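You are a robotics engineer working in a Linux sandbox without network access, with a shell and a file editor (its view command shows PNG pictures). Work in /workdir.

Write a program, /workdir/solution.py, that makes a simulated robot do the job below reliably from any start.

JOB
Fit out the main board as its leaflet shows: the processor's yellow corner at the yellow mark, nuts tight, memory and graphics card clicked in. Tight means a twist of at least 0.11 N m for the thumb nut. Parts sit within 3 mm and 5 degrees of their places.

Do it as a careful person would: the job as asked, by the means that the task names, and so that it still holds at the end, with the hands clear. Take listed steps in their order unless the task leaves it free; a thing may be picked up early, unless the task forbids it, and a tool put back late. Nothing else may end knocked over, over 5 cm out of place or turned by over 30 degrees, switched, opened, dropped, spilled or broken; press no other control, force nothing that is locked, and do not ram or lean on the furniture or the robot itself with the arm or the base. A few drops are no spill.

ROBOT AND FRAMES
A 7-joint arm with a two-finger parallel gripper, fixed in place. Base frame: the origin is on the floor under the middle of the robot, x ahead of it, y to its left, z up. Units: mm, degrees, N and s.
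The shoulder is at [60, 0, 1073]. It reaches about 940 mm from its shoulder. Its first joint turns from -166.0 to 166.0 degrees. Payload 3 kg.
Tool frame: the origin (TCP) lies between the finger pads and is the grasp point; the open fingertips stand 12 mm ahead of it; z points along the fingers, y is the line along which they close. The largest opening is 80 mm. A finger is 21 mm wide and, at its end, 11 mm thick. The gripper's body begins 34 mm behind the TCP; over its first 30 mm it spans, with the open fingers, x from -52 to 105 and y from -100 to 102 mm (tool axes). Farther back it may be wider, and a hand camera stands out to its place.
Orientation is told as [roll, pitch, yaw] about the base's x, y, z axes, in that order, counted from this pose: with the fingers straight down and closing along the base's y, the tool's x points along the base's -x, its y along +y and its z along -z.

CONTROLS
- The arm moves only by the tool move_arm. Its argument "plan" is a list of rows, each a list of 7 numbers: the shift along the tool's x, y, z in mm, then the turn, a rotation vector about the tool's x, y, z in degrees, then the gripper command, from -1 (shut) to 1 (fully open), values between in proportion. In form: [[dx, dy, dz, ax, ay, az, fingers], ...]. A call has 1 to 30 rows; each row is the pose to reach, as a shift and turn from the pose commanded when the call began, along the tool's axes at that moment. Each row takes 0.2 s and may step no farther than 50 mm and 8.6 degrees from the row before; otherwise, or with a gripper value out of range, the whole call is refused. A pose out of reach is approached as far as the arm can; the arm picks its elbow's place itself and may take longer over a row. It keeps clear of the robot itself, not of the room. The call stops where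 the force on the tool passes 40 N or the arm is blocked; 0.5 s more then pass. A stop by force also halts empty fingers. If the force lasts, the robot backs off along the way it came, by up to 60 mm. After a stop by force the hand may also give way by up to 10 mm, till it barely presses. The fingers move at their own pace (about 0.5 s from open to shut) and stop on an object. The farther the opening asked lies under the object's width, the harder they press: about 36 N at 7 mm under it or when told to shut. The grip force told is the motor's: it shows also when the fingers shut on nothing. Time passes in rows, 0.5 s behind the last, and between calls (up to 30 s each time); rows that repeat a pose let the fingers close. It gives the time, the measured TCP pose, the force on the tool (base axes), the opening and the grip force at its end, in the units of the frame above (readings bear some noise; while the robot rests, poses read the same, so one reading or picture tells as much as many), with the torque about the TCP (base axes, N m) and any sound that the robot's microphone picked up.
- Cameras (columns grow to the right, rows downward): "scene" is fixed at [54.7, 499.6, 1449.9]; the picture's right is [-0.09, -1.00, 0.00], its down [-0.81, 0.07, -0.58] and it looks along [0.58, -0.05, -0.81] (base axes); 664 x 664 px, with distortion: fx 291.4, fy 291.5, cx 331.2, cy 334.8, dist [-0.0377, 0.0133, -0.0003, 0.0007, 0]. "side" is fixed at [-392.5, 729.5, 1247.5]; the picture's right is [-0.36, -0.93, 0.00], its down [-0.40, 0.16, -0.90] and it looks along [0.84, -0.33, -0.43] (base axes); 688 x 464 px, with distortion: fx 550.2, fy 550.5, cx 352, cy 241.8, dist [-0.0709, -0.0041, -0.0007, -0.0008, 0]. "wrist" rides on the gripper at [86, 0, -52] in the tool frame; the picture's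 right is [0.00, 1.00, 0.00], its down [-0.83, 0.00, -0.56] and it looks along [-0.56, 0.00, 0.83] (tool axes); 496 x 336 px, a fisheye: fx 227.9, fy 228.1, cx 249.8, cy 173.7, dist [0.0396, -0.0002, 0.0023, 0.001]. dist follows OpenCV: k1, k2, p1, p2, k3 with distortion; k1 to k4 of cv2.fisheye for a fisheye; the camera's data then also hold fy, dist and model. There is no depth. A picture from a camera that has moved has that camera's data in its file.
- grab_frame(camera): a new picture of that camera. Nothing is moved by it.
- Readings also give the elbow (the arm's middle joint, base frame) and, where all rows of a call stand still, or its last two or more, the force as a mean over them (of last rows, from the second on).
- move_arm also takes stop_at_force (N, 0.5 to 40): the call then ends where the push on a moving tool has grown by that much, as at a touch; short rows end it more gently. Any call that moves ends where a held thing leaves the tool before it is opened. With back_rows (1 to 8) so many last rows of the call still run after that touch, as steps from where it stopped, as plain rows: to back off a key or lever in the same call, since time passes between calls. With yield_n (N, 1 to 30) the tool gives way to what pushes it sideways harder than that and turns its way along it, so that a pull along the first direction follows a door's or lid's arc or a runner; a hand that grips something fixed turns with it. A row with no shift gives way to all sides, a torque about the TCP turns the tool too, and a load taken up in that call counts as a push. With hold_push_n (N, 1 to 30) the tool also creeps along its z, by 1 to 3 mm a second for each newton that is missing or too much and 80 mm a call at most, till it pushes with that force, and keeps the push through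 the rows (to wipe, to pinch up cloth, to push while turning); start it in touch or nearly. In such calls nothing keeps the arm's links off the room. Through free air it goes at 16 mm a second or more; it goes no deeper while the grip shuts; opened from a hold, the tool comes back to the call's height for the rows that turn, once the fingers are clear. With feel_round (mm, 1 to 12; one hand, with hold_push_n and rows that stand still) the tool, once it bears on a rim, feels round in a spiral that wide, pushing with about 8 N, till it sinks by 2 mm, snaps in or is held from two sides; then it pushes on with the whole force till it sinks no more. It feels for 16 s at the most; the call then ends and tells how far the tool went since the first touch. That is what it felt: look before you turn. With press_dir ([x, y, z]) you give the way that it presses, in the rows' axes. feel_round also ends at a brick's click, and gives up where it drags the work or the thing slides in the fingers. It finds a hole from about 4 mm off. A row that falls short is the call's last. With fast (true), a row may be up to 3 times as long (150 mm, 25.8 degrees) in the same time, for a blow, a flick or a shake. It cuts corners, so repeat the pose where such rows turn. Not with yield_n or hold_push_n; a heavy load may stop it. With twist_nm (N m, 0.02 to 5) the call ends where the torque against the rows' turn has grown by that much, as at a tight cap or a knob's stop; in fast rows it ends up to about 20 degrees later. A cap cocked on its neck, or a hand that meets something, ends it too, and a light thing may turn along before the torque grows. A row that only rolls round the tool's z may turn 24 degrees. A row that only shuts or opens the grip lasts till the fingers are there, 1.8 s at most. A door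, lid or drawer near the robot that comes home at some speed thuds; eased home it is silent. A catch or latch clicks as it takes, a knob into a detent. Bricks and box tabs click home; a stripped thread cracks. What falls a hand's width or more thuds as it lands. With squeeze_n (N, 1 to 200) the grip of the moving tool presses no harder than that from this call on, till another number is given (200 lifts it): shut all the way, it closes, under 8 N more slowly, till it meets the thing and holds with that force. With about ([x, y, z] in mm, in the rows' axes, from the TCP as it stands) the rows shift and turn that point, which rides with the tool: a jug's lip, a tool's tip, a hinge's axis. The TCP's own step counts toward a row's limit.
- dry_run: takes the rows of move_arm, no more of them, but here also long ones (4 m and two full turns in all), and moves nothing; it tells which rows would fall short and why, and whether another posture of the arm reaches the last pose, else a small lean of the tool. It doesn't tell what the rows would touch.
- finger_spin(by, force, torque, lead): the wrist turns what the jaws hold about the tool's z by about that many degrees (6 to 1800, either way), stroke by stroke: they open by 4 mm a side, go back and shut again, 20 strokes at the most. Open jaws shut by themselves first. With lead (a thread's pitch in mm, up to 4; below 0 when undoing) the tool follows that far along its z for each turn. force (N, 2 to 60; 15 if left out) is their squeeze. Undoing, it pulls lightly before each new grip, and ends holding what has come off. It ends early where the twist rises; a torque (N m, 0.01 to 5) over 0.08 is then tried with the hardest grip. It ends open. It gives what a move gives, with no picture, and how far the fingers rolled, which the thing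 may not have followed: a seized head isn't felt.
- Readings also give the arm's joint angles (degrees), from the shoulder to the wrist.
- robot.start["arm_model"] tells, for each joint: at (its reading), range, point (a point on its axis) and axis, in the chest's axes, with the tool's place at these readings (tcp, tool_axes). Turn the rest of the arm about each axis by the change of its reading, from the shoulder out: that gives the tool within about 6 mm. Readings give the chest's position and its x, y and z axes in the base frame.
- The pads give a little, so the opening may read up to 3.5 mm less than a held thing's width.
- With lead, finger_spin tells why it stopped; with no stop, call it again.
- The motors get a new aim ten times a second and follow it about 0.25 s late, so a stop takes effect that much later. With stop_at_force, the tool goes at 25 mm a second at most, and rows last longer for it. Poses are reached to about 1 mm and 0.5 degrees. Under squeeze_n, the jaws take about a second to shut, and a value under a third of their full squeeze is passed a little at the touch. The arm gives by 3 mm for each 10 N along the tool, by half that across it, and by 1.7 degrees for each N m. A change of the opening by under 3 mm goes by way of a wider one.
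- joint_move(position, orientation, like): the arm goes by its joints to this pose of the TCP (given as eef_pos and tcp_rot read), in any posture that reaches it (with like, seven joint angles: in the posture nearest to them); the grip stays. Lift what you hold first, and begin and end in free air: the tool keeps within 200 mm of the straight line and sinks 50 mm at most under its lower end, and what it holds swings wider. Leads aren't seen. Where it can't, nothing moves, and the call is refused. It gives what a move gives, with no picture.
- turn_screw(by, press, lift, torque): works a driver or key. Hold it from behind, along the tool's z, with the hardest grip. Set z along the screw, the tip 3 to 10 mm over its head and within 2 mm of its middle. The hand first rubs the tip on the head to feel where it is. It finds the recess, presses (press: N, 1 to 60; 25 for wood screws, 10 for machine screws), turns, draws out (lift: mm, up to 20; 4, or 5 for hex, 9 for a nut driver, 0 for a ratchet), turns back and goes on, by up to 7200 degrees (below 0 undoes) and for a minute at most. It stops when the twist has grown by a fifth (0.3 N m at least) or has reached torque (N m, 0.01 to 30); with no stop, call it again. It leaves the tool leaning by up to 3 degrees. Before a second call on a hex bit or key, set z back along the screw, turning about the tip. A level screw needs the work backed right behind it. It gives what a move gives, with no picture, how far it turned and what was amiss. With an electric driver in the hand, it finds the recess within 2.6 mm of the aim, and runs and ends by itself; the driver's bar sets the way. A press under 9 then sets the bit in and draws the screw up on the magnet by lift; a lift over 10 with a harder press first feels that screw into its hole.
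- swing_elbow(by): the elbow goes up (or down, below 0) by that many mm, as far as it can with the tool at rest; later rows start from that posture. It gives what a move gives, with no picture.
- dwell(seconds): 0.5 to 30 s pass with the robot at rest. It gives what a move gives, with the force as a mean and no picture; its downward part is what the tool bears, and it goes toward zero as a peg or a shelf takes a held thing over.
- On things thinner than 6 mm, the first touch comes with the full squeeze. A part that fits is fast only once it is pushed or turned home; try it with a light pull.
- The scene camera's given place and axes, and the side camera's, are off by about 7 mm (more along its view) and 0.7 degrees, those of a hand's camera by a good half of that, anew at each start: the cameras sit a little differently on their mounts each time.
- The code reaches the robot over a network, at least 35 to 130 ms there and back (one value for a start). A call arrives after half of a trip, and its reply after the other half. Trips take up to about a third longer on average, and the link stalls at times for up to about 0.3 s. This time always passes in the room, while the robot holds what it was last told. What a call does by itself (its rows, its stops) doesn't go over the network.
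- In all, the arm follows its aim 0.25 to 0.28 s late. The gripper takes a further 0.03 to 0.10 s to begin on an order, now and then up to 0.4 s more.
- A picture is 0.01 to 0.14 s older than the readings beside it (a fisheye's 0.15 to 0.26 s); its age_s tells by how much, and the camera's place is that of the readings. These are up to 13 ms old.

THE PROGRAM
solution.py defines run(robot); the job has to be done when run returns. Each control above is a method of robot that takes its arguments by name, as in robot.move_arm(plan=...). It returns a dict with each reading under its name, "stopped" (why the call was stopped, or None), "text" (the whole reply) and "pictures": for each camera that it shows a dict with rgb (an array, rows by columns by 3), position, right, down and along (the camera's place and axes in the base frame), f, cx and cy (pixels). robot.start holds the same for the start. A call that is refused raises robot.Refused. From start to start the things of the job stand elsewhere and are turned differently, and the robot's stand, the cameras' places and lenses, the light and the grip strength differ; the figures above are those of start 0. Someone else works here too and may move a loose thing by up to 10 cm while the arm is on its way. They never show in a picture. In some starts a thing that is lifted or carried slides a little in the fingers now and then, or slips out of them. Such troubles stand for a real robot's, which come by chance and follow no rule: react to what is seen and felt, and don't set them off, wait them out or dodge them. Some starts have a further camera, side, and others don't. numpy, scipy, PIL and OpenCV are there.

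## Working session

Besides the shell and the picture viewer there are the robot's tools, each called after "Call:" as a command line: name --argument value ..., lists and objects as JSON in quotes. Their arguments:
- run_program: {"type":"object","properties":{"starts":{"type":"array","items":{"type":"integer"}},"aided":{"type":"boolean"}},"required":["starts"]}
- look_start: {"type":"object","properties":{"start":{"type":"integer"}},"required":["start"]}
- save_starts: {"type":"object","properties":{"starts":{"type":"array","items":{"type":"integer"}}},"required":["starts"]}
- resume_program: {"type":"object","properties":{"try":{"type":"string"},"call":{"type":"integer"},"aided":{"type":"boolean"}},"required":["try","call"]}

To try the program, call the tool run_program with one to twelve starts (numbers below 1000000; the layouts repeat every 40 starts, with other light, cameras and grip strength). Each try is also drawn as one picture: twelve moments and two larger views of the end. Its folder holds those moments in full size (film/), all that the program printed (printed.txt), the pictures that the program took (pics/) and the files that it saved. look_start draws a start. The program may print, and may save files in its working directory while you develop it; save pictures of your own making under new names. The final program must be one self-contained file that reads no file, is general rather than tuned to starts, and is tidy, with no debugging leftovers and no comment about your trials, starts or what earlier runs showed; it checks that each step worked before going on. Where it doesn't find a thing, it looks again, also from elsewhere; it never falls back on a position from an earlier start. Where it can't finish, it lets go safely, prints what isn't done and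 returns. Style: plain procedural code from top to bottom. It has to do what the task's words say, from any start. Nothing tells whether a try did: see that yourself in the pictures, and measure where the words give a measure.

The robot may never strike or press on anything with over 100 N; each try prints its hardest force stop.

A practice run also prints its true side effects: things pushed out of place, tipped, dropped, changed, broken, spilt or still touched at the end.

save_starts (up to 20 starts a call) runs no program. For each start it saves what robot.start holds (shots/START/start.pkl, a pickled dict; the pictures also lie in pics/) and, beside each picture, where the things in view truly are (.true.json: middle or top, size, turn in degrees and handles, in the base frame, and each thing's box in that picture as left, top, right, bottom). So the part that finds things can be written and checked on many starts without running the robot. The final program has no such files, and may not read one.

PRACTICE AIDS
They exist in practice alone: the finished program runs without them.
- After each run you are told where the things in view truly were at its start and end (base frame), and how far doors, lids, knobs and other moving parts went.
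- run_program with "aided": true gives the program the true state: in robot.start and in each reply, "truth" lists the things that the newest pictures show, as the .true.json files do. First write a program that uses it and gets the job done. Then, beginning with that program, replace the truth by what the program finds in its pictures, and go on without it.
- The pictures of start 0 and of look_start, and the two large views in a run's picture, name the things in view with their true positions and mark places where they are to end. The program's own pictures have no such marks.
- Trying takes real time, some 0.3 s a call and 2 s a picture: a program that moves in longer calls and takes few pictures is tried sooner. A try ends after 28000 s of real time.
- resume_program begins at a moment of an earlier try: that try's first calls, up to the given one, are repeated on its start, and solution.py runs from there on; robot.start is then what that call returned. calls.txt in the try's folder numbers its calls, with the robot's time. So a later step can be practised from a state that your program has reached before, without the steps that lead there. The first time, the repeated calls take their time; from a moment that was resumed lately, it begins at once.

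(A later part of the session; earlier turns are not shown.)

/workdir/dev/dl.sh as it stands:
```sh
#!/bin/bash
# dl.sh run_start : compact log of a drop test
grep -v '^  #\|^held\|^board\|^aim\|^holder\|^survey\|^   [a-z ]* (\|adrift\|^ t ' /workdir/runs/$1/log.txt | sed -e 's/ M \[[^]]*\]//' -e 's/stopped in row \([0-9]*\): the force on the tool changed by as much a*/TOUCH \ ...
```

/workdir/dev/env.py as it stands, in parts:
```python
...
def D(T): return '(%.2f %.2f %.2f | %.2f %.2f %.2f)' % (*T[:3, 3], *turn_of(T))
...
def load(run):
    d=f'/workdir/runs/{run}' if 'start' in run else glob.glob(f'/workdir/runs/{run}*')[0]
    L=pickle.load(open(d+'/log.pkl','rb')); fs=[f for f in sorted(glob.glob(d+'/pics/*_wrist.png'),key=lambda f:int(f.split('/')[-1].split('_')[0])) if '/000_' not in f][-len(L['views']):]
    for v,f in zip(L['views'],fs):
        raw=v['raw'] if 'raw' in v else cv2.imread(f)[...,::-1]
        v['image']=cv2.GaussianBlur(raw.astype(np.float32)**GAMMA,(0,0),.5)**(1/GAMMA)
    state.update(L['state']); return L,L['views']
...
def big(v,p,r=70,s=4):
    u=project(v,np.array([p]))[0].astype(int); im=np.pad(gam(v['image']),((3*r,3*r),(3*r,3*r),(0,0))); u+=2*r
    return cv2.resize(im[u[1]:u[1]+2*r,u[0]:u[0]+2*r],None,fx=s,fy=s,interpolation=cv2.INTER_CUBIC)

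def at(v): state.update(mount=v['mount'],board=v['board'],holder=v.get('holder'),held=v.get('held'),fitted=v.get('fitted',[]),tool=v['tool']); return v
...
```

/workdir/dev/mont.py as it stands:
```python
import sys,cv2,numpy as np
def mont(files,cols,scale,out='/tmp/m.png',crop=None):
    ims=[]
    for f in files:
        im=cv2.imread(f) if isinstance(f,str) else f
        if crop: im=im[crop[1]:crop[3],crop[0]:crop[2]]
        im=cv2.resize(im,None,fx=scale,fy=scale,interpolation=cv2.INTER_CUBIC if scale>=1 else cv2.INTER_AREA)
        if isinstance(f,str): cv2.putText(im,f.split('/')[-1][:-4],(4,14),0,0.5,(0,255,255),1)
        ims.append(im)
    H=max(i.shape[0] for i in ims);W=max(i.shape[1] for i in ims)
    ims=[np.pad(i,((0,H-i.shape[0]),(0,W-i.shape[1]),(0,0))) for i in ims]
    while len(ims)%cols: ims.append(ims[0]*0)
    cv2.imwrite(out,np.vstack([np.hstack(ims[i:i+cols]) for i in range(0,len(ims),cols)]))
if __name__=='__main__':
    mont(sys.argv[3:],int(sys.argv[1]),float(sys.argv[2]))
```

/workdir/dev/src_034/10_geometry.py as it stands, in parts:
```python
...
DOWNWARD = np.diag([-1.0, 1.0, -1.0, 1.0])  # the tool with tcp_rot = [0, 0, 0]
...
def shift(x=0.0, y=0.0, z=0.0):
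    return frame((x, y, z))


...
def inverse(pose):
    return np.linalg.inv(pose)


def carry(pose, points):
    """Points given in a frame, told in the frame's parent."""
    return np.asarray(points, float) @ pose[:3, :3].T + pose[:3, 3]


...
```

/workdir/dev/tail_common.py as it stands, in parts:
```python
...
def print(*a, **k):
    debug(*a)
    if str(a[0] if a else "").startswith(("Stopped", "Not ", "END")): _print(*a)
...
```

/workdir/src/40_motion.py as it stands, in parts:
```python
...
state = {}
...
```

```bash
cd /workdir && for n in 305 308; do echo "#### $n"; dev/dl.sh 035_start$n | tail -48; done
```

```text
#### 305
TROUBLE the fingers missed the processor
see processor (490.13 392.46 774.59 | yaw -34.09 tilt 5.18) [0.67, 0.77] fallen
grasp processor 27 (0.00 0.00 8.50 | 127.28 -127.28 -0.00) w 40 52 tool (489.77 391.78 783.06 | yaw 55.96 tilt 5.18)
see processor (490.06 392.52 774.64 | yaw -33.90 tilt 4.79) [0.8, 0.72] fallen
shut t 315.4 F [1.35, -0.69, -0.28] w 46.8 32.4 |  
TROUBLE the fingers missed the processor
see processor (489.90 392.89 774.64 | yaw -33.73 tilt 5.17) [0.65, 0.75] fallen
grasp processor 27 (0.00 0.00 8.50 | 127.28 -127.28 -0.00) w 40 52 tool (489.57 392.20 783.10 | yaw 56.33 tilt 5.17)
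see processor (489.84 392.95 774.60 | yaw -33.87 tilt 4.74) [0.78, 0.76] fallen
shut t 366.5 F [1.57, -0.72, -0.03] w 46.8 32.1 |  
TROUBLE the fingers missed the processor
see processor (489.18 393.47 774.32 | yaw -34.45 tilt 5.16) [0.65, 0.75] fallen
grasp processor 34 (0.00 0.00 8.50 | 127.28 -127.28 -0.00) w 40 52 tool (488.83 392.79 782.79 | yaw 55.61 tilt 5.16)
see processor (489.16 393.44 774.45 | yaw -34.32 tilt 4.99) [0.81, 0.79] fallen
shut t 415.4 F [1.02, -2.09, 0.29] w 46.9 32.0 |  
TROUBLE the fingers missed the processor
see processor (488.57 393.56 774.57 | yaw -34.54 tilt 5.18) [0.65, 0.75] fallen
grasp processor 28 (0.00 0.00 8.50 | 127.28 -127.28 -0.00) w 40 52 tool (488.23 392.87 783.04 | yaw 55.53 tilt 5.18)
see processor (488.45 393.48 774.53 | yaw -34.07 tilt 5.24) [0.77, 0.75] fallen
shut t 468.9 F [1.61, -1.31, 0.27] w 47.0 32.1 |  
TROUBLE the fingers missed the processor
see processor (488.23 393.64 774.55 | yaw -34.50 tilt 5.35) [0.65, 0.75] fallen
grasp processor 27 (0.00 0.00 8.50 | 127.28 -127.28 -0.00) w 40 52 tool (487.88 392.92 783.02 | yaw 55.57 tilt 5.35)
see processor (488.14 393.69 774.65 | yaw -34.27 tilt 4.95) [0.77, 0.76] fallen
shut t 530.9 F [1.68, -1.17, 0.2] w 46.9 32.0 |  
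TROUBLE the fingers missed the processor
see processor (487.80 394.02 774.38 | yaw -34.77 tilt 5.20) [0.67, 0.78] fallen
grasp processor 26 (0.00 0.00 8.50 | 127.28 -127.28 -0.00) w 40 52 tool (487.41 393.35 782.85 | yaw 55.27 tilt 5.20)
see processor (487.85 393.96 774.36 | yaw -34.79 tilt 5.00) [0.8, 0.78] fallen
shut t 584.7 F [0.36, 0.0, -0.06] w 47.0 32.0 |  
TROUBLE the fingers missed the processor
see processor (487.52 393.82 774.38 | yaw -34.62 tilt 5.27) [0.64, 0.75] fallen
grasp processor 25 (0.00 0.00 8.50 | 127.28 -127.28 -0.00) w 40 52 tool (487.13 393.14 782.85 | yaw 55.41 tilt 5.27)
see processor (487.55 393.99 774.51 | yaw -34.54 tilt 4.73) [0.77, 0.75] fallen
shut t 636.2 F [1.43, -0.67, 0.0] w 47.0 32.0 |  
TROUBLE the fingers missed the processor
see processor (486.88 394.27 774.57 | yaw -34.29 tilt 4.99) [0.65, 0.76] fallen
grasp processor 28 (0.00 0.00 8.50 | 127.28 -127.28 -0.00) w 40 52 tool (486.55 393.60 783.03 | yaw 55.77 tilt 4.99)
see processor (486.86 394.21 774.57 | yaw -34.32 tilt 4.80) [0.78, 0.76] fallen
shut t 686.7 F [1.84, -0.86, 0.03] w 46.7 32.0 |  
TROUBLE the fingers missed the processor
see processor (486.56 394.66 774.65 | yaw -34.68 tilt 4.57) [0.68, 0.76] fallen
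grasp processor 28 (0.00 0.00 8.50 | 127.28 -127.28 -0.00) w 40 52 tool (486.26 394.05 783.12 | yaw 55.37 tilt 4.57)
see processor (486.35 394.60 774.65 | yaw -34.66 tilt 5.59) [0.73, 0.72] fallen
shut t 738.9 F [0.65, -0.48, 0.0] w 46.8 31.9 |  
TROUBLE the fingers missed the processor
Stopped: the fingers missed the processor.
END real 1315 cpu 214 {'grab_frame': (86, 102), 'move_arm': (225, 325)} fitted 0
#### 308
TROUBLE the fingers missed the processor
see processor (717.06 301.67 774.98 | yaw 54.54 tilt 4.33) [0.71, 0.77] fallen
grasp processor 24 (0.00 0.00 8.50 | 0.00 180.00 0.00) w 40 52 tool (716.70 301.14 783.46 | yaw 54.54 tilt 4.33)
see processor (717.14 301.69 775.11 | yaw 54.46 tilt 4.29) [0.8, 0.74] fallen
shut t 1273.8 F [0.19, -0.11, 0.01] w 46.8 39.3 |  
TROUBLE the fingers missed the processor
see processor (716.93 301.79 774.86 | yaw 54.85 tilt 4.53) [0.7, 0.76] fallen
grasp processor 24 (0.00 0.00 8.50 | 0.00 180.00 0.00) w 40 52 tool (716.59 301.21 783.33 | yaw 54.85 tilt 4.53)
see processor (717.12 301.72 774.82 | yaw 54.52 tilt 4.64) [0.76, 0.74] fallen
shut t 1332.9 F [0.28, -0.13, -0.09] w 47.0 40.1 |  
TROUBLE the fingers missed the processor
see processor (717.12 301.81 774.82 | yaw 54.94 tilt 4.29) [0.71, 0.77] fallen
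grasp processor 23 (0.00 0.00 8.50 | 0.00 180.00 0.00) w 40 52 tool (716.79 301.26 783.29 | yaw 54.94 tilt 4.29)
see processor (717.12 301.72 774.72 | yaw 54.69 tilt 4.37) [0.81, 0.76] fallen
shut t 1392.4 F [-0.01, 0.25, -0.14] w 46.8 40.2 |  
TROUBLE the fingers missed the processor
see processor (717.25 301.75 774.76 | yaw 54.82 tilt 4.36) [0.7, 0.76] fallen
grasp processor 24 (0.00 0.00 8.50 | 0.00 180.00 0.00) w 40 52 tool (716.90 301.20 783.24 | yaw 54.82 tilt 4.36)
see processor (717.34 301.76 774.82 | yaw 54.65 tilt 4.15) [0.77, 0.76] fallen
shut t 1453.3 F [0.11, -0.3, 0.29] w 46.5 39.1 |  
TROUBLE the fingers missed the processor
see processor (717.05 301.67 774.93 | yaw 54.82 tilt 4.57) [0.71, 0.77] fallen
grasp processor 24 (0.00 0.00 8.50 | 0.00 180.00 0.00) w 40 52 tool (716.66 301.12 783.40 | yaw 54.82 tilt 4.57)
see processor (717.12 301.59 774.78 | yaw 54.62 tilt 4.42) [0.79, 0.77] fallen
shut t 1512.5 F [0.0, 0.26, 0.2] w 46.7 39.9 |  
TROUBLE the fingers missed the processor
see processor (717.08 301.81 774.88 | yaw 54.75 tilt 4.36) [0.7, 0.76] fallen
grasp processor 24 (0.00 0.00 8.50 | 0.00 180.00 0.00) w 40 52 tool (716.72 301.27 783.36 | yaw 54.75 tilt 4.36)
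see processor (717.14 301.82 774.95 | yaw 54.68 tilt 4.42) [0.78, 0.76] fallen
shut t 1573.2 F [0.15, 0.26, -0.26] w 46.9 40.0 |  
TROUBLE the fingers missed the processor
see processor (716.84 301.95 774.93 | yaw 54.78 tilt 4.56) [0.7, 0.77] fallen
grasp processor 23 (0.00 0.00 8.50 | 0.00 180.00 0.00) w 40 52 tool (716.50 301.36 783.41 | yaw 54.78 tilt 4.56)
see processor (716.93 301.89 774.79 | yaw 54.77 tilt 4.52) [0.78, 0.74] fallen
shut t 1632.0 F [-0.16, 0.28, -0.05] w 46.7 39.8 |  
TROUBLE the fingers missed the processor
see processor (716.99 301.74 774.98 | yaw 54.89 tilt 4.41) [0.72, 0.77] fallen
grasp processor 23 (0.00 0.00 8.50 | 0.00 180.00 0.00) w 40 52 tool (716.65 301.18 783.45 | yaw 54.89 tilt 4.41)
see processor (716.98 301.71 774.88 | yaw 54.73 tilt 4.19) [0.79, 0.76] fallen
shut t 1690.3 F [1.37, -0.36, 0.83] w 46.9 39.8 |  
TROUBLE the fingers missed the processor
see processor (716.79 301.92 774.79 | yaw 54.77 tilt 4.22) [0.73, 0.77] fallen
grasp processor 24 (0.00 0.00 8.50 | 0.00 180.00 0.00) w 40 52 tool (716.44 301.41 783.27 | yaw 54.77 tilt 4.22)
see processor (716.96 301.83 774.62 | yaw 54.73 tilt 4.36) [0.77, 0.73] fallen
shut t 1753.9 F [-0.33, 0.1, -0.08] w 47.1 40.3 |  
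TROUBLE the fingers missed the processor
Stopped: the fingers missed the processor.
END real 2432 cpu 705 {'grab_frame': (181, 202), 'move_arm': (395, 625)} fitted 0
```

```bash
cd /workdir && for n in 306 313; do echo "#### $n"; dev/dl.sh 035_start$n 220 | tail -50; done
```

```text
#### 306
   STOP go/move/follow/<genexpr>/send stopped in row 7: the held thing left the tool; the commanded pose is now the measured one None t 97.5 [0.2, 0.4, -0.7] [370.6, 524.8, 794.7]
TROUBLE the arm was stopped on its way
see processor (370.27 524.44 761.27 | yaw -45.26 tilt 0.19) [0.85] 
grasp processor 3 (0.00 0.00 8.50 | 180.00 -0.00 0.00) w 40 52 tool (370.26 524.42 769.77 | yaw 134.74 tilt 0.19)
see processor (370.10 524.54 761.23 | yaw -45.22 tilt 0.38) [0.84] 
shut t 135.7 F [0.05, -0.08, 0.02] w 38.7 31.1 |  
DROPPED processor row 11 of 11 (574.20 485.30 823.40 | yaw 44.30 tilt 179.70)
see processor (520.49 496.25 777.36 | yaw -107.30 tilt 0.34) [0.31, (0.17)] 
TROUBLE the processor is no longer where it was seen
see processor (516.45 496.16 782.46 | yaw -110.01 tilt 0.91) [0.66, 0.18] 
grasp processor 49 (0.00 0.00 10.00 | 180.00 -0.00 0.00) w 40 52 tool (516.60 496.19 792.46 | yaw 69.99 tilt 0.91)
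see processor (516.20 496.13 782.54 | yaw -110.49 tilt 2.41) [0.76, 0.75] 
shut t 265.1 F [3.23, -1.18, -0.38] w 42.2 31.0 |  
TROUBLE the fingers missed the processor
see processor (519.86 496.44 778.55 | yaw -108.20 tilt 0.72) [0.39, 0.18] 
TROUBLE the processor is no longer where it was seen
see processor (516.40 496.19 782.10 | yaw -109.93 tilt 3.77) [0.77, 0.23] fallen
grasp processor 72 (0.00 0.00 11.00 | 180.00 -0.00 0.00) w 40 52 tool (517.12 496.30 793.07 | yaw 70.07 tilt 3.77)
see processor (516.57 496.21 782.05 | yaw -110.31 tilt 3.72) [0.76, 0.74] fallen
shut t 426.2 F [3.51, -1.09, -0.48] w 42.4 30.8 |  
TROUBLE the fingers missed the processor
see processor (516.15 496.39 782.16 | yaw -110.55 tilt 1.21) [0.7, 0.16] 
grasp processor 32 (0.00 0.00 8.50 | 180.00 -0.00 0.00) w 40 52 tool (516.32 496.32 790.66 | yaw 69.45 tilt 1.21)
see processor (515.99 496.37 782.43 | yaw -110.44 tilt 2.85) [0.81, 0.75] 
shut t 477.9 F [2.91, 0.92, 1.0] w 42.2 30.8 |  
TROUBLE the fingers missed the processor
see processor (515.25 496.99 782.22 | yaw -110.99 tilt 1.29) [0.71, 0.2] 
grasp processor 51 (0.00 0.00 10.00 | 180.00 -0.00 0.00) w 40 52 tool (515.47 496.98 792.22 | yaw 69.01 tilt 1.29)
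see processor (515.22 496.90 782.24 | yaw -110.88 tilt 2.49) [0.78, 0.74] 
shut t 531.4 F [3.34, -1.15, -0.26] w 42.4 31.1 |  
TROUBLE the fingers missed the processor
see processor (514.66 496.98 782.31 | yaw -110.96 tilt 0.96) [0.69, 0.26] 
grasp processor 35 (0.00 0.00 8.50 | 180.00 -0.00 0.00) w 40 52 tool (514.80 496.99 790.81 | yaw 69.04 tilt 0.96)
see processor (514.44 496.91 782.26 | yaw -111.13 tilt 2.67) [0.79, 0.73] 
shut t 586.1 F [1.93, 0.1, 3.29] w 42.4 31.1 |  
TROUBLE the fingers missed the processor
see processor (513.71 497.14 781.92 | yaw -111.30 tilt 1.09) [0.7, 0.18] 
grasp processor 51 (0.00 0.00 10.00 | 180.00 -0.00 0.00) w 40 52 tool (513.90 497.16 791.91 | yaw 68.70 tilt 1.09)
see processor (513.39 497.11 782.16 | yaw -111.27 tilt 2.34) [0.76, 0.74] 
shut t 640.2 F [2.37, -0.83, -0.39] w 42.3 30.9 |  
TROUBLE the fingers missed the processor
see processor (517.21 497.80 777.43 | yaw -110.87 tilt 0.58) [0.38, 0.26] 
TROUBLE the processor is no longer where it was seen
see processor (512.18 496.97 782.33 | yaw -111.13 tilt 3.94) [0.77, 0.27] fallen
grasp processor 73 (0.00 0.00 11.00 | 180.00 -0.00 0.00) w 40 52 tool (512.93 496.90 793.31 | yaw 68.87 tilt 3.94)
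see processor (512.38 496.98 782.12 | yaw -111.33 tilt 3.57) [0.75, 0.73] fallen
shut t 795.4 F [3.11, -1.12, -0.6] w 42.5 30.7 |  
TROUBLE the fingers missed the processor
Stopped: the fingers missed the processor.
END real 1533 cpu 280 {'grab_frame': (99, 122), 'move_arm': (190, 331)} fitted 0
#### 313
calibrated (562.90 262.09 767.28 | yaw 0.93 tilt 0.00) [ 87.81  -3.68 -52.48]
===== processor
see processor (308.45 385.36 761.47 | yaw -46.80 tilt 0.05) [0.9] 
grasp processor 3 (0.00 0.00 8.50 | 127.28 -127.28 -0.00) w 40 52 tool (308.45 385.36 769.97 | yaw 43.20 tilt 0.05)
see processor (308.19 386.05 760.48 | yaw -46.55 tilt 0.40) [0.91] 
shut t 58.9 F [0.06, -0.25, 0.0] w 39.3 23.8 |  
DROPPED processor row 10 of 10 (541.30 250.80 825.30 | yaw 86.70 tilt 179.90)
see processor (439.48 286.36 756.86 | yaw -49.42 tilt 33.92) [(0.71), (0.69)] fallen
grasp processor 154 (0.00 11.50 11.29 | 115.23 -115.23 22.40) w 40 52 tool (440.93 292.92 771.50 | yaw 30.61 tilt 19.74)
see processor (439.47 286.20 756.67 | yaw -49.24 tilt 34.24) [(0.74), (0.73)] fallen
shut t 124.8 F [-0.82, -0.12, 1.84] w 39.1 23.9 |  
touch down (-0.76 0.08 -0.04 | -0.05 -0.05 0.14) t 138.5 F [0.6, -0.3, 0.3] w 39.1 23.9 | TOUCH 10 
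see processor (307.54 386.62 760.94 | yaw 43.29 tilt 0.10) [0.79, 0.82] 
grasp processor 3 (0.00 0.00 8.50 | 0.00 180.00 0.00) w 40 52 tool (307.54 386.63 769.44 | yaw 43.29 tilt 0.10)
see processor (307.47 386.68 761.10 | yaw 43.29 tilt 0.45) [0.84] 
shut t 167.9 F [-0.05, -0.11, -0.15] w 38.9 24.1 |  
REGAINED processor
DROPPED processor row 11 of 11 (562.60 237.70 825.30 | yaw 1.00 tilt 179.78)
see processor (499.78 274.16 778.29 | yaw 11.55 tilt 7.00) [0.6, 0.74] fallen
grasp processor 56 (0.00 0.00 10.00 | 127.28 -127.28 -0.00) w 40 52 tool (498.56 274.10 788.22 | yaw 101.68 tilt 7.00)
see processor (499.75 274.15 778.30 | yaw 11.47 tilt 7.19) [0.79, 0.77] fallen
shut t 237.8 F [10.89, 2.47, -0.28] w 43.2 23.8 |  
TROUBLE the fingers missed the processor
see processor (498.49 274.14 778.67 | yaw 11.86 tilt 6.24) [0.56, 0.74] fallen
grasp processor 55 (0.00 0.00 10.00 | 127.28 -127.28 -0.00) w 40 52 tool (497.41 274.07 788.61 | yaw 101.96 tilt 6.24)
see processor (498.51 274.17 778.56 | yaw 11.56 tilt 6.82) [0.78, 0.76] fallen
TROUBLE the hand met something on its way to the processor
see processor (498.53 274.28 778.33 | yaw 11.58 tilt 7.00) [0.58, 0.75] fallen
grasp processor 106 (-0.00 -11.50 11.29 | -115.23 115.23 22.40) w 40 52 tool (499.47 262.93 789.73 | yaw 101.70 tilt 22.09)
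see processor (498.40 274.25 778.37 | yaw 11.41 tilt 7.10) [0.78, 0.76] fallen
shut t 349.6 F [7.56, 3.08, 0.26] w 41.9 24.3 |  
touch down (0.27 -0.08 -0.14 | 0.21 -0.19 -0.26) t 361.6 F [0.6, 0.1, -0.3] w 0.0 18.8 | TOUCH 10 
TROUBLE the processor has left the hand
TROUBLE the arm was stopped on its way
TROUBLE the arm was stopped on its way
TROUBLE the arm was stopped on its way
TROUBLE the arm was stopped on its way
TROUBLE the arm was stopped on its way
TROUBLE the arm was stopped on its way
TROUBLE the arm was stopped on its way
Stopped: the arm was stopped on its way.
END real 572 cpu 83 {'grab_frame': (38, 54), 'move_arm': (123, 184)} fitted 0
```

```bash
cd /workdir && tail -40 runs/035_start313/log.txt | cut -c1-330; ls runs/035_start313 runs/035_start313/film; tail -30 runs/035_start313/calls.txt | cut -c1-250
```

```text
board (0.18 0.15 0.01 | 0.00 0.00 -0.01) 0.88
  #31 t=302
holder (354.24 513.04 748.99 | yaw -46.48 tilt 0.00) 0.53
  #32 t=315
survey 
   water block (385.45 479.21 765.67 | yaw -46.48 tilt 0.16) 0.92 
   thumb nut (256.75 458.69 762.00 | yaw -0.00 tilt 0.01) 0.92 
   thumb nut (234.49 433.08 762.01 | yaw -0.00 tilt 0.01) 0.87 
   graphics card (439.87 593.57 804.58 | yaw -46.87 tilt 0.58) 0.87 
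   processor (501.41 273.11 775.15 | yaw 9.07 tilt 0.27) 0.86 
   thumb nut (181.62 573.90 752.98 | yaw 0.00 tilt 0.02) 0.85 
   thumb nut (203.52 461.64 762.00 | yaw -0.00 tilt 0.02) 0.83 
   memory stick (282.33 580.33 769.45 | yaw -46.55 tilt 0.01) 0.80 
   memory stick (316.78 543.69 769.45 | yaw -46.51 tilt 0.00) 0.77
  #33 t=320
  #34 t=325
see processor (498.53 274.28 778.33 | yaw 11.58 tilt 7.00) [0.58, 0.75] fallen
grasp processor 106 (-0.00 -11.50 11.29 | -115.23 115.23 22.40) w 40 52 tool (499.47 262.93 789.73 | yaw 101.70 tilt 22.09)
  #35 t=335
see processor (498.40 274.25 778.37 | yaw 11.41 tilt 7.10) [0.78, 0.76] fallen
shut t 349.6 F [7.56, 3.08, 0.26] M [-0.02, 0.06, -0.08] w 41.9 24.3 |  
touch down (0.27 -0.08 -0.14 | 0.21 -0.19 -0.26) t 361.6 F [0.6, 0.1, -0.3] M [-0.02, 0.01, 0.0] w 0.0 18.8 | stopped in row 10: the force on the tool changed by as much  
TROUBLE the processor has left the hand
 t 361.6 F [0.6, 0.1, -0.3] M [-0.02, 0.01, 0.0] w 0.0 18.8 | stopped in row 10: the force on the tool changed by as much  
TROUBLE the arm was stopped on its way
 t 367.6 F [-0.4, -0.2, 0.0] M [0.03, -0.05, 0.0] w 4.2 0.0 |  {'out of reach, approached as far as the arm can': 'row 6 (row 6: joint 5, 6 at its end (1 is at the shoulder); short by 27.0 mm and 4.0 degrees)'}
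TROUBLE the arm was stopped on its way
 t 370.8 F [-0.2, 0.1, 0.9] M [-0.02, 0.0, -0.01] w 10.2 0.1 |  {'out of reach, approached as far as the arm can': 'row 2 (row 2: joint 5, 6 at its end (1 is at the shoulder); short by 23.0 mm and 4.0 degrees)'}
TROUBLE the arm was stopped on its way
 t 373.8 F [-0.8, 1.3, -0.5] M [-0.01, -0.03, 0.0] w 15.0 0.0 |  {'out of reach, approached as far as the arm can': 'row 2 (row 2: joint 5, 6 at its end (1 is at the shoulder); short by 23.0 mm and 4.0 degrees)'}
TROUBLE the arm was stopped on its way
 t 376.8 F [-0.3, -0.5, -0.8] M [0.03, -0.02, -0.01] w 20.0 0.1 |  {'out of reach, approached as far as the arm can': 'row 2 (row 2: joint 5, 6 at its end (1 is at the shoulder); short by 23.0 mm and 4.0 degrees)'}
TROUBLE the arm was stopped on its way
 t 379.7 F [0.4, 0.4, -0.5] M [0.03, -0.02, -0.03] w 24.9 0.0 |  {'out of reach, approached as far as the arm can': 'row 2 (row 2: joint 5, 6 at its end (1 is at the shoulder); short by 23.0 mm and 4.0 degrees)'}
TROUBLE the arm was stopped on its way
 t 382.9 F [-0.1, 0.9, -0.8] M [0.03, -0.02, -0.03] w 29.7 0.2 |  {'out of reach, approached as far as the arm can': 'row 2 (row 2: joint 5, 6 at its end (1 is at the shoulder); short by 22.0 mm and 4.0 degrees)'}
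TROUBLE the arm was stopped on its way
 t 386.1 F [0.0, 0.4, -0.4] M [0.03, -0.01, -0.02] w 35.2 0.1 |  {'out of reach, approached as far as the arm can': 'row 2 (row 2: joint 5, 6 at its end (1 is at the shoulder); short by 26.0 mm and 4.0 degrees)'}
Stopped: the arm was stopped on its way.
END real 572 cpu 83 {'grab_frame': (38, 54), 'move_arm': (123, 184)} fitted 0
runs/035_start313:
calls.txt
film
film.png
log.pkl
log.txt
pics
printed.txt
solution.py

runs/035_start313/film:
00_0s.png
01_18s.png
02_50s.png
03_67s.png
04_98s.png
05_124s.png
06_158s.png
07_198s.png
08_238s.png
09_282s.png
10_335s.png
11_386s.png
132 339.1 s move_arm
133 341.7 s move_arm
134 343.8 s move_arm
135 349.6 s move_arm
136 351.7 s move_arm
137 355.3 s move_arm
138 357.0 s move_arm
139 359.1 s move_arm
140 361.6 s move_arm
141 362.9 s move_arm
142 365.6 s move_arm
143 367.6 s move_arm
144 368.8 s move_arm
145 369.7 s move_arm
146 370.8 s move_arm
147 371.8 s move_arm
148 372.7 s move_arm
149 373.8 s move_arm
150 374.8 s move_arm
151 375.7 s move_arm
152 376.8 s move_arm
153 377.8 s move_arm
154 378.7 s move_arm
155 379.7 s move_arm
156 381.0 s move_arm
157 381.9 s move_arm
158 382.9 s move_arm
159 384.2 s move_arm
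160 385.1 s move_arm
161 386.1 s move_arm
```

```bash
cd /workdir && for n in 300 303 304 307 308 309 310 311 312; do echo "#### $n"; grep -n 'STOP\|TROUBLE\|^slide\|^direct\|DROPPED\|drawn\|on top' runs/035_start$n/log.txt | grep -v 'held thing left' | sed -e 's/ M \[[^]]*\]//' | cut -c1-260 | awk '{k=$2 $3 $4 $5; if(k==p && $0 ~ /TROUBLE/){c++} else {if(c)print "   x" c+1; c=0; print}; p=k} END{if(c)print "   x" c+1}' | grep -v DROPPED; done
```

```text
#### 300
125:TROUBLE the fingers missed the processor
   x3
220:   STOP persist/take/pick_up/set_fingers/send stopped in row 1: the force on the tool passed its limit at 40 N (the readings are from after the stop); the commanded pose is now the measured one 1, the hardest at 40 N t 499.1 [0.7, 0.5, 5.1] [464.6, 400.3, 
222:TROUBLE the fingers missed the processor
   x2
#### 303
56:direct 195 slide 179.41658178121412
57:slide processor [-3.81 -1.23  0.  ] [-3.81 -1.23  0.  ] 19 (488.73 447.92 760.29 | yaw 135.00 tilt 20.00)
58:on top (-0.21 0.10 0.76 | -0.13 -0.00 0.09) t 173.8 F [-0.1, 0.0, 1.0] w 0.0 15.8 | stopped in row 8: the force on the tool changed by as much a 
61:drawn (0.00 -1.27 1.16 | 0.03 0.00 0.19) t 177.7 F [1.82, -0.31, 4.06] w 0.0 16.0 |  
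94:   STOP persist/take/pick_up/set_fingers/send stopped in row 1: the force on the tool passed its limit at 40 N (the readings are from after the stop); the commanded pose is now the measured one 1, the hardest at 40 N t 276.8 [-0.2, 0.7, 1.5] [660.2, 382.1, 
149:TROUBLE the fingers missed the processor
   x10
#### 304
53:   STOP persist/take/pick_up/set_fingers/send stopped in row 1: the force on the tool passed its limit at 40 N (the readings are from after the stop); the commanded pose is now the measured one 1, the hardest at 40 N t 122.9 [-0.8, -0.9, 0.5] [546.7, 266.8,
132:TROUBLE the fingers missed the processor
#### 307
46:TROUBLE the processor is no longer where it was seen
75:TROUBLE the fingers missed the processor
252:TROUBLE the fingers missed the processor
   x2
#### 308
101:TROUBLE the arm was stopped on its way
182:TROUBLE the fingers missed the processor
244:   STOP persist/take/pick_up/set_fingers/send stopped in row 1: the force on the tool passed its limit at 40 N (the readings are from after the stop); the commanded pose is now the measured one 1, the hardest at 40 N t 849.7 [0.4, 0.6, 1.6] [711.3, 299.3, 
279:TROUBLE the hand met something on its way to the processor
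350:TROUBLE the fingers missed the processor
   x10
#### 309
120:TROUBLE the fingers missed the processor
   x3
218:TROUBLE the fingers missed the processor
   x5
369:TROUBLE the fingers missed the processor
   x6
542:TROUBLE the fingers missed the processor
   x10
#### 310
147:TROUBLE the fingers missed the processor
   x10
#### 311
32:TROUBLE the arm was stopped on its way
220:TROUBLE the fingers missed the processor
   x10
#### 312
53:TROUBLE the processor has left the hand
185:TROUBLE the arm was stopped on its way
```

```bash
cd /workdir && python3 -c "
import pickle
s=pickle.load(open('shots/0/start.pkl','rb'))
for k,v in s['arm_model'].items():
    if isinstance(v,list) and v and isinstance(v[0],dict):
        for j in v: print(j)
    else: print(k,v)
print(s['joint angles'])
"; grep -h "out of reach" runs/03[2-5]*/log.txt | cut -c1-260 | sed -e 's/.*|//' | sort | uniq -c | sort -rn | head; grep -l "out of reach" runs/0[23]*/log.txt; cat src/20_vision.py | sed -n 1,140p
```

```text
at [27.71, -19.23, 1.62, 140.89, 0.63, 58.32, 28.91]
range [[-164.0, 164.0], [-99.0, 99.0], [-164.0, 164.0], [6.0, 174.0], [-164.0, 164.0], [-33.0, 179.0], [-209.0, 119.0]]
point [[60.0, 0.0, 0.0], [60.0, 0.0, 0.0], [-32.1, -48.4, 298.4], [35.7, -10.1, 325.5], [359.3, 169.6, 194.1], [359.3, 169.6, 194.1], [436.3, 212.1, 87.1]]
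axis [[0.0, 0.0, 1.0], [-0.4649, 0.8854, 0.0], [-0.2916, -0.1531, 0.9442], [-0.4884, 0.8726, -0.0093], [0.745, 0.4114, -0.5251], [-0.4834, 0.8754, 0.0], [0.0, 0.0001, -1.0]]
slides [False, False, False, False, False, False, False]
tcp [436.3, 212.1, -12.9]
tool_axes [[-1.0, 0.0001, 0.0], [0.0001, 1.0, 0.0001], [0.0, 0.0001, -1.0]]
[27.7, -19.2, 1.6, 140.9, 0.6, 58.3, 28.9]
      4   {'out of reach, approached as far as the arm can': 'row 2 (row 2: joint 5, 6 at its end (1 is at the shoulder); short by 23.0 mm and 4.0 degrees)'}
      1   {'out of reach, approached as far as the arm can': 'row 6 (row 6: joint 5, 6 at its end (1 is at the shoulder); short by 27.0 mm and 4.0 degrees)'}
      1   {'out of reach, approached as far as the arm can': 'row 2 (row 2: joint 5, 6 at its end (1 is at the shoulder); short by 26.0 mm and 4.0 degrees)'}
      1   {'out of reach, approached as far as the arm can': 'row 2 (row 2: joint 5, 6 at its end (1 is at the shoulder); short by 22.0 mm and 4.0 degrees)'}
runs/035_start313/log.txt


# ---------------------------------------------------------------- pictures

GAMMA = 2.2


def make_view(picture, tool=None, width=80.0):
    """A picture with its lens and its frame; a wrist picture also keeps the tool's frame and the opening."""
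    told = np.eye(4)
    told[:3, :3] = Rotation.from_matrix(np.array([picture[k] for k in ("right", "down", "along")]).T).as_matrix()
    told[:3, 3] = picture["position"]
    image = cv2.GaussianBlur(np.asarray(picture["rgb"], np.float32) ** GAMMA, (0, 0), 0.5) ** (1 / GAMMA)
    return {"image": image, "told": told, "tool": tool, "width": width,
            "focus": np.array([picture["f"], picture.get("fy", picture["f"])]),
            "middle": np.array([picture["cx"], picture["cy"]]),
            "dist": np.array(picture.get("dist", np.zeros(5)), float), "fisheye": picture.get("model") == "fisheye"}


def by_hue(view):
    """The view by its yellowness alone; in it, brass looks the same in light and shade."""
    image = view["image"]
    yellow = image[..., :2].min(2)
    return dict(view, image=130 * np.dstack([yellow, yellow, image[..., 2]]) / (image.mean(2, keepdims=True) + 15))


def camera_of(view):
    return view["told"] if view["tool"] is None else view["tool"] @ state["mount"]


def to_pixels(view, local):
    """Pixels of points given in the camera's frame."""
    k = view["dist"]
    if view["fisheye"]:
        radius = np.maximum(np.hypot(local[..., 0], local[..., 1]), 1e-9)
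        angle = np.arctan2(radius, local[..., 2])
        a2 = angle ** 2
        flat = local[..., :2] * (angle * (1 + a2 * (k[0] + a2 * (k[1] + a2 * (k[2] + a2 * k[3])))) / radius)[..., None]
    else:
        x, y = np.moveaxis(local[..., :2] / np.maximum(local[..., 2:], 1e-3), -1, 0)
        r2 = np.minimum(x * x + y * y, 4.0)
        gain = 1 + r2 * (k[0] + r2 * (k[1] + r2 * k[4]))
        flat = np.stack([x * gain + 2 * k[2] * x * y + k[3] * (r2 + 2 * x * x),
                         y * gain + 2 * k[3] * x * y + k[2] * (r2 + 2 * y * y)], -1)
    return flat * view["focus"] + view["middle"]


def project(view, points):
    return to_pixels(view, carry(inverse(camera_of(view)), points))


def colours_at(view, pixels):
    flat = pixels.reshape(-1, 2).astype(np.float32)
    padded = np.resize(flat, (len(flat) // 1000 + 1, 1000, 2))
    colours = cv2.remap(view["image"], padded, None, cv2.INTER_LINEAR, borderMode=cv2.BORDER_REPLICATE)
    return colours.reshape(-1, 3)[:len(flat)].reshape(*pixels.shape[:-1], 3)


def hidden_by(eye, points, boxes):
    """Which points lie behind one of the boxes (low and high corners), seen from the eye."""
    rays = points - eye
    rays = np.where(np.abs(rays) < 1e-9, 1e-9, rays)
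    hidden = np.zeros(points.shape[:-1], bool)
    for low, high in boxes:
        near, far = (np.array(low) - eye) / rays, (np.array(high) - eye) / rays
        enter, leave = np.minimum(near, far).max(-1), np.maximum(near, far).min(-1)
        hidden |= (enter < leave) & (enter < 1) & (leave > 0)
    return hidden


def finger_boxes(width, margin=0.0):
    """The fingers in the tool frame, at this opening."""
    boxes = []
    for inner, outer, top, tip in ((0, 12, -11, 12), (4, 20, -22, -8), (10, 27, -36, -18)):
        for side in (-1, 1):
            low, high = sorted((side * (width / 2 + inner), side * (width / 2 + outer)))
            boxes.append((np.array([-10.5, low, top]) - margin, np.array([10.5, high, tip]) + margin))
    return boxes


def in_sight(view, points):
    """Which points fall inside the picture and are neither behind the hand nor behind the view's screens."""
    camera = camera_of(view)
    local = carry(inverse(camera), points)
    pixels = to_pixels(view, local)
    size = np.array(view["image"].shape[1::-1])
    seen = (local[..., 2] > 5) & (pixels > 3).all(-1) & (pixels < size - 4).all(-1)
    if view["tool"] is not None:
        to_tool = inverse(view["tool"])
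        seen &= np.linalg.norm(pixels - view["middle"], axis=-1) < 0.49 * size[0]
        boxes = finger_boxes(view["width"], 1.5) + [((-26, -102, -105), (26, 102, -32))]
        seen &= ~hidden_by(carry(to_tool, camera[:3, 3]), carry(to_tool, points), boxes)
    for pose, boxes in view.get("screens", ()):
        seen &= ~hidden_by(carry(inverse(pose), camera[:3, 3]), carry(inverse(pose), points), boxes)
    return seen


# ---------------------------------------------------------------- outlines, and fitting them to pictures
# An outline is a table with a row for each edge point: its place, the edge's direction, the direction
# into the face, the face's normal, and the mix of red, green and blue that is higher inside than outside.

def edge(start, end, normal, mix, step=2.0, margin=0.8):
    """A straight edge with its face on the left, seen against the normal."""
    start, end = np.array(start, float), np.array(end, float)
    length = np.linalg.norm(end - start)
    along = (end - start) / length
    count = max(1, round((length - 2 * margin) / step))
    places = start + np.outer(margin + (np.arange(count) + 0.5) / count * (length - 2 * margin), along)
    return np.c_[places, np.tile(np.r_[along, np.cross(normal, along), normal, mix], (count, 1))]


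def chain(corners, z, mix, steps, margin=0.8):
    """Edges of a level face, from corner to corner counterclockwise."""
    return np.vstack([edge((*a, z), (*b, z), UP, mix, step, margin) for a, b, step in zip(corners, corners[1:], steps)])


def polygon(corners, z, mix, step=2.0):
    return chain([*corners, corners[0]], z, mix, [step] * len(corners))


def rectangle(x0, x1, y0, y1, z, mix, step=2.0):
    return polygon([(x0, y0), (x1, y0), (x1, y1), (x0, y1)], z, mix, step)


def disc(x, y, z, radius, mix, count=12):
    angle = np.arange(count) * 2 * np.pi / count
    out = np.c_[np.cos(angle), np.sin(angle), np.zeros(count)]
    return np.c_[out * radius + (x, y, z), np.cross(UP, out), -out, np.tile(np.r_[UP, mix], (count, 1))]


def box_contour(eye, low, high, mix, step=3.0):
    """The edges that bound a box as the eye sees it."""
    low, high = np.array(low, float), np.array(high, float)
    middle, half, axes = (low + high) / 2, (high - low) / 2, np.eye(3)
    rows = []
    for normal in (*axes, *-axes):
        for side in (*axes, *-axes):
            if normal @ side == 0 and (eye - middle) @ normal > half @ abs(normal) \
                    and (eye - middle) @ side <= half @ abs(side):
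                along = np.cross(normal, side)
```

```bash
cd /workdir && for r in 308:101 311:32 312:53 312:185; do n=${r%:*}; l=${r#*:}; echo "## $r"; sed -n "$((l-6)),$((l+1))p" runs/035_start$n/log.txt | sed -e 's/ M \[[^]]*\]//' | cut -c1-250; done
```

```text
## 308:101
see processor (675.26 318.34 773.80 | yaw 32.19 tilt 7.10) [0.55, 0.73] fallen
grasp processor 80 (0.00 0.00 11.00 | 127.28 -127.28 -0.00) w 40 52 tool (675.15 316.98 784.72 | yaw 121.76 tilt 7.10)
  #31 t=308
see processor (675.02 318.25 773.83 | yaw 32.18 tilt 6.73) [0.75, 0.73] fallen
shut t 320.5 F [-0.26, 0.3, 1.54] w 38.2 40.6 |  
   STOP go/move/follow/<genexpr>/send stopped in row 3: the held thing left the tool; the commanded pose is now the measured one None t 321.7 [1.0, -0.1, 0.3] [675.6, 315.7, 790.9]
TROUBLE the arm was stopped on its way
 t 321.7 F [1.0, -0.1, 0.3] w 0.0 31.4 | stopped in row 3: the held thing left the tool; the commande 
## 311:32
see processor (310.29 553.09 761.13 | yaw -36.81 tilt 0.14) [0.87] 
grasp processor 4 (0.00 0.00 8.50 | 180.00 -0.00 0.00) w 40 52 tool (310.28 553.07 769.63 | yaw 143.19 tilt 0.14)
  #9 t=59
see processor (310.11 553.58 760.19 | yaw -37.26 tilt 0.40) [0.85] 
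shut t 67.3 F [0.24, -0.17, 0.25] w 38.8 36.3 |  
   STOP go/move/follow/<genexpr>/send stopped in row 7: the held thing left the tool; the commanded pose is now the measured one None t 69.8 [0.0, 0.5, -0.4] [310.8, 553.3, 794.5]
TROUBLE the arm was stopped on its way
 t 69.8 F [0.17, -0.15, 0.01] w 0.2 26.5 | stopped in row 7: the held thing left the tool; the commande 
## 312:53
grasp processor 118 (-0.00 -2.50 11.29 | 115.23 -115.23 22.40) w 40 46 tool (484.52 400.25 789.42 | yaw 129.94 tilt 12.49)
  #14 t=120
see processor (479.92 403.10 779.22 | yaw 37.60 tilt 16.52) [0.74, 0.72] fallen
shut t 134.1 F [0.02, -0.05, -0.18] w 38.9 32.1 |  
   STOP touch_down/move/follow/<genexpr>/send stopped in row 2: the held thing left the tool; the commanded pose is now the measured one None t 141.1 [-0.2, 0.3, -1.0] [334.5, 499.7, 799.0]
touch down (10.77 0.34 -25.92 | 0.27 -0.15 -0.34) t 141.1 F [-0.2, 0.3, -1.0] w 0.0 21.5 | stopped in row 2: the held thing left the tool; the commande 
TROUBLE the processor has left the hand
 t 141.1 F [-0.2, 0.3, -1.0] w 0.0 21.5 | stopped in row 2: the held thing left the tool; the commande 
## 312:185
see processor (540.05 354.93 776.09 | yaw 68.18 tilt 4.60) [0.67, 0.79] fallen
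grasp processor 54 (0.00 0.00 10.00 | 0.00 180.00 0.00) w 40 52 tool (540.73 354.51 786.06 | yaw 68.18 tilt 4.60)
  #43 t=445
see processor (540.15 354.92 776.08 | yaw 68.24 tilt 4.53) [0.8, 0.79] fallen
shut t 464.1 F [1.23, -0.12, 8.5] w 38.3 32.1 |  
   STOP go/move/follow/<genexpr>/send stopped in row 4: the held thing left the tool; the commanded pose is now the measured one None t 465.4 [-0.2, -0.2, 0.4] [538.8, 352.2, 793.1]
TROUBLE the arm was stopped on its way
 t 465.4 F [-0.2, -0.2, 0.4] w 0.0 22.6 | stopped in row 4: the held thing left the tool; the commande 
```

```bash
cd /workdir && cat > /tmp/a.py <<'E'
exec(open('/workdir/dev/env.py').read())
ims=[]
for run in ('035_start305','035_start308','035_start310','035_start311'):
    L,V=load(run)
    for v in V[-3:-1]:
        at(v); ims.append(big(v,carry(state['board'],(0,-24,5)),45,4))
for run in ('035_start305','035_start308','035_start310','035_start311','035_start303','035_start309','035_start306'):
    L=pickle.load(open(f'/workdir/runs/{run}/log.pkl','rb')); s=L['state']
    print(run,D(inverse(s['board']@shift(0,-24,0))@s['held']['from']),'tool',D(inverse(s['board']@shift(0,-24,0))@s['tool']@shift(z=12)@DOWNWARD))
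cv2.imwrite('/tmp/a.png',np.vstack([np.hstack(ims[:4]),np.hstack(ims[4:])]))
E
python3 /tmp/a.py
```

```text
035_start305 (-0.83 5.50 7.06 | 5.59 0.11 1.32) tool (-0.17 5.30 3.36 | 4.38 -4.28 91.21)
035_start308 (5.50 0.19 7.21 | -0.18 -4.36 -0.31) tool (5.85 0.25 3.63 | -0.31 -4.60 -0.26)
035_start310 (-0.41 5.54 6.75 | 4.21 -0.01 0.16) tool (0.05 5.49 3.20 | 3.22 3.54 -89.86)
035_start311 (-0.81 6.36 7.41 | 4.40 0.09 1.28) tool (-0.32 7.34 4.17 | 3.64 -3.75 90.70)
035_start303 (2.71 0.20 7.42 | 0.41 -3.96 0.10) tool (2.55 0.31 4.48 | 0.30 -3.90 0.01)
035_start309 (-0.05 -4.26 7.32 | -4.60 -0.40 0.64) tool (0.01 -4.81 3.82 | -3.20 -4.02 -89.36)
035_start306 (53.29 -55.50 14.38 | -2.84 -2.25 32.82) tool (52.78 -54.13 13.38 | 2.97 -3.45 -147.16)
```

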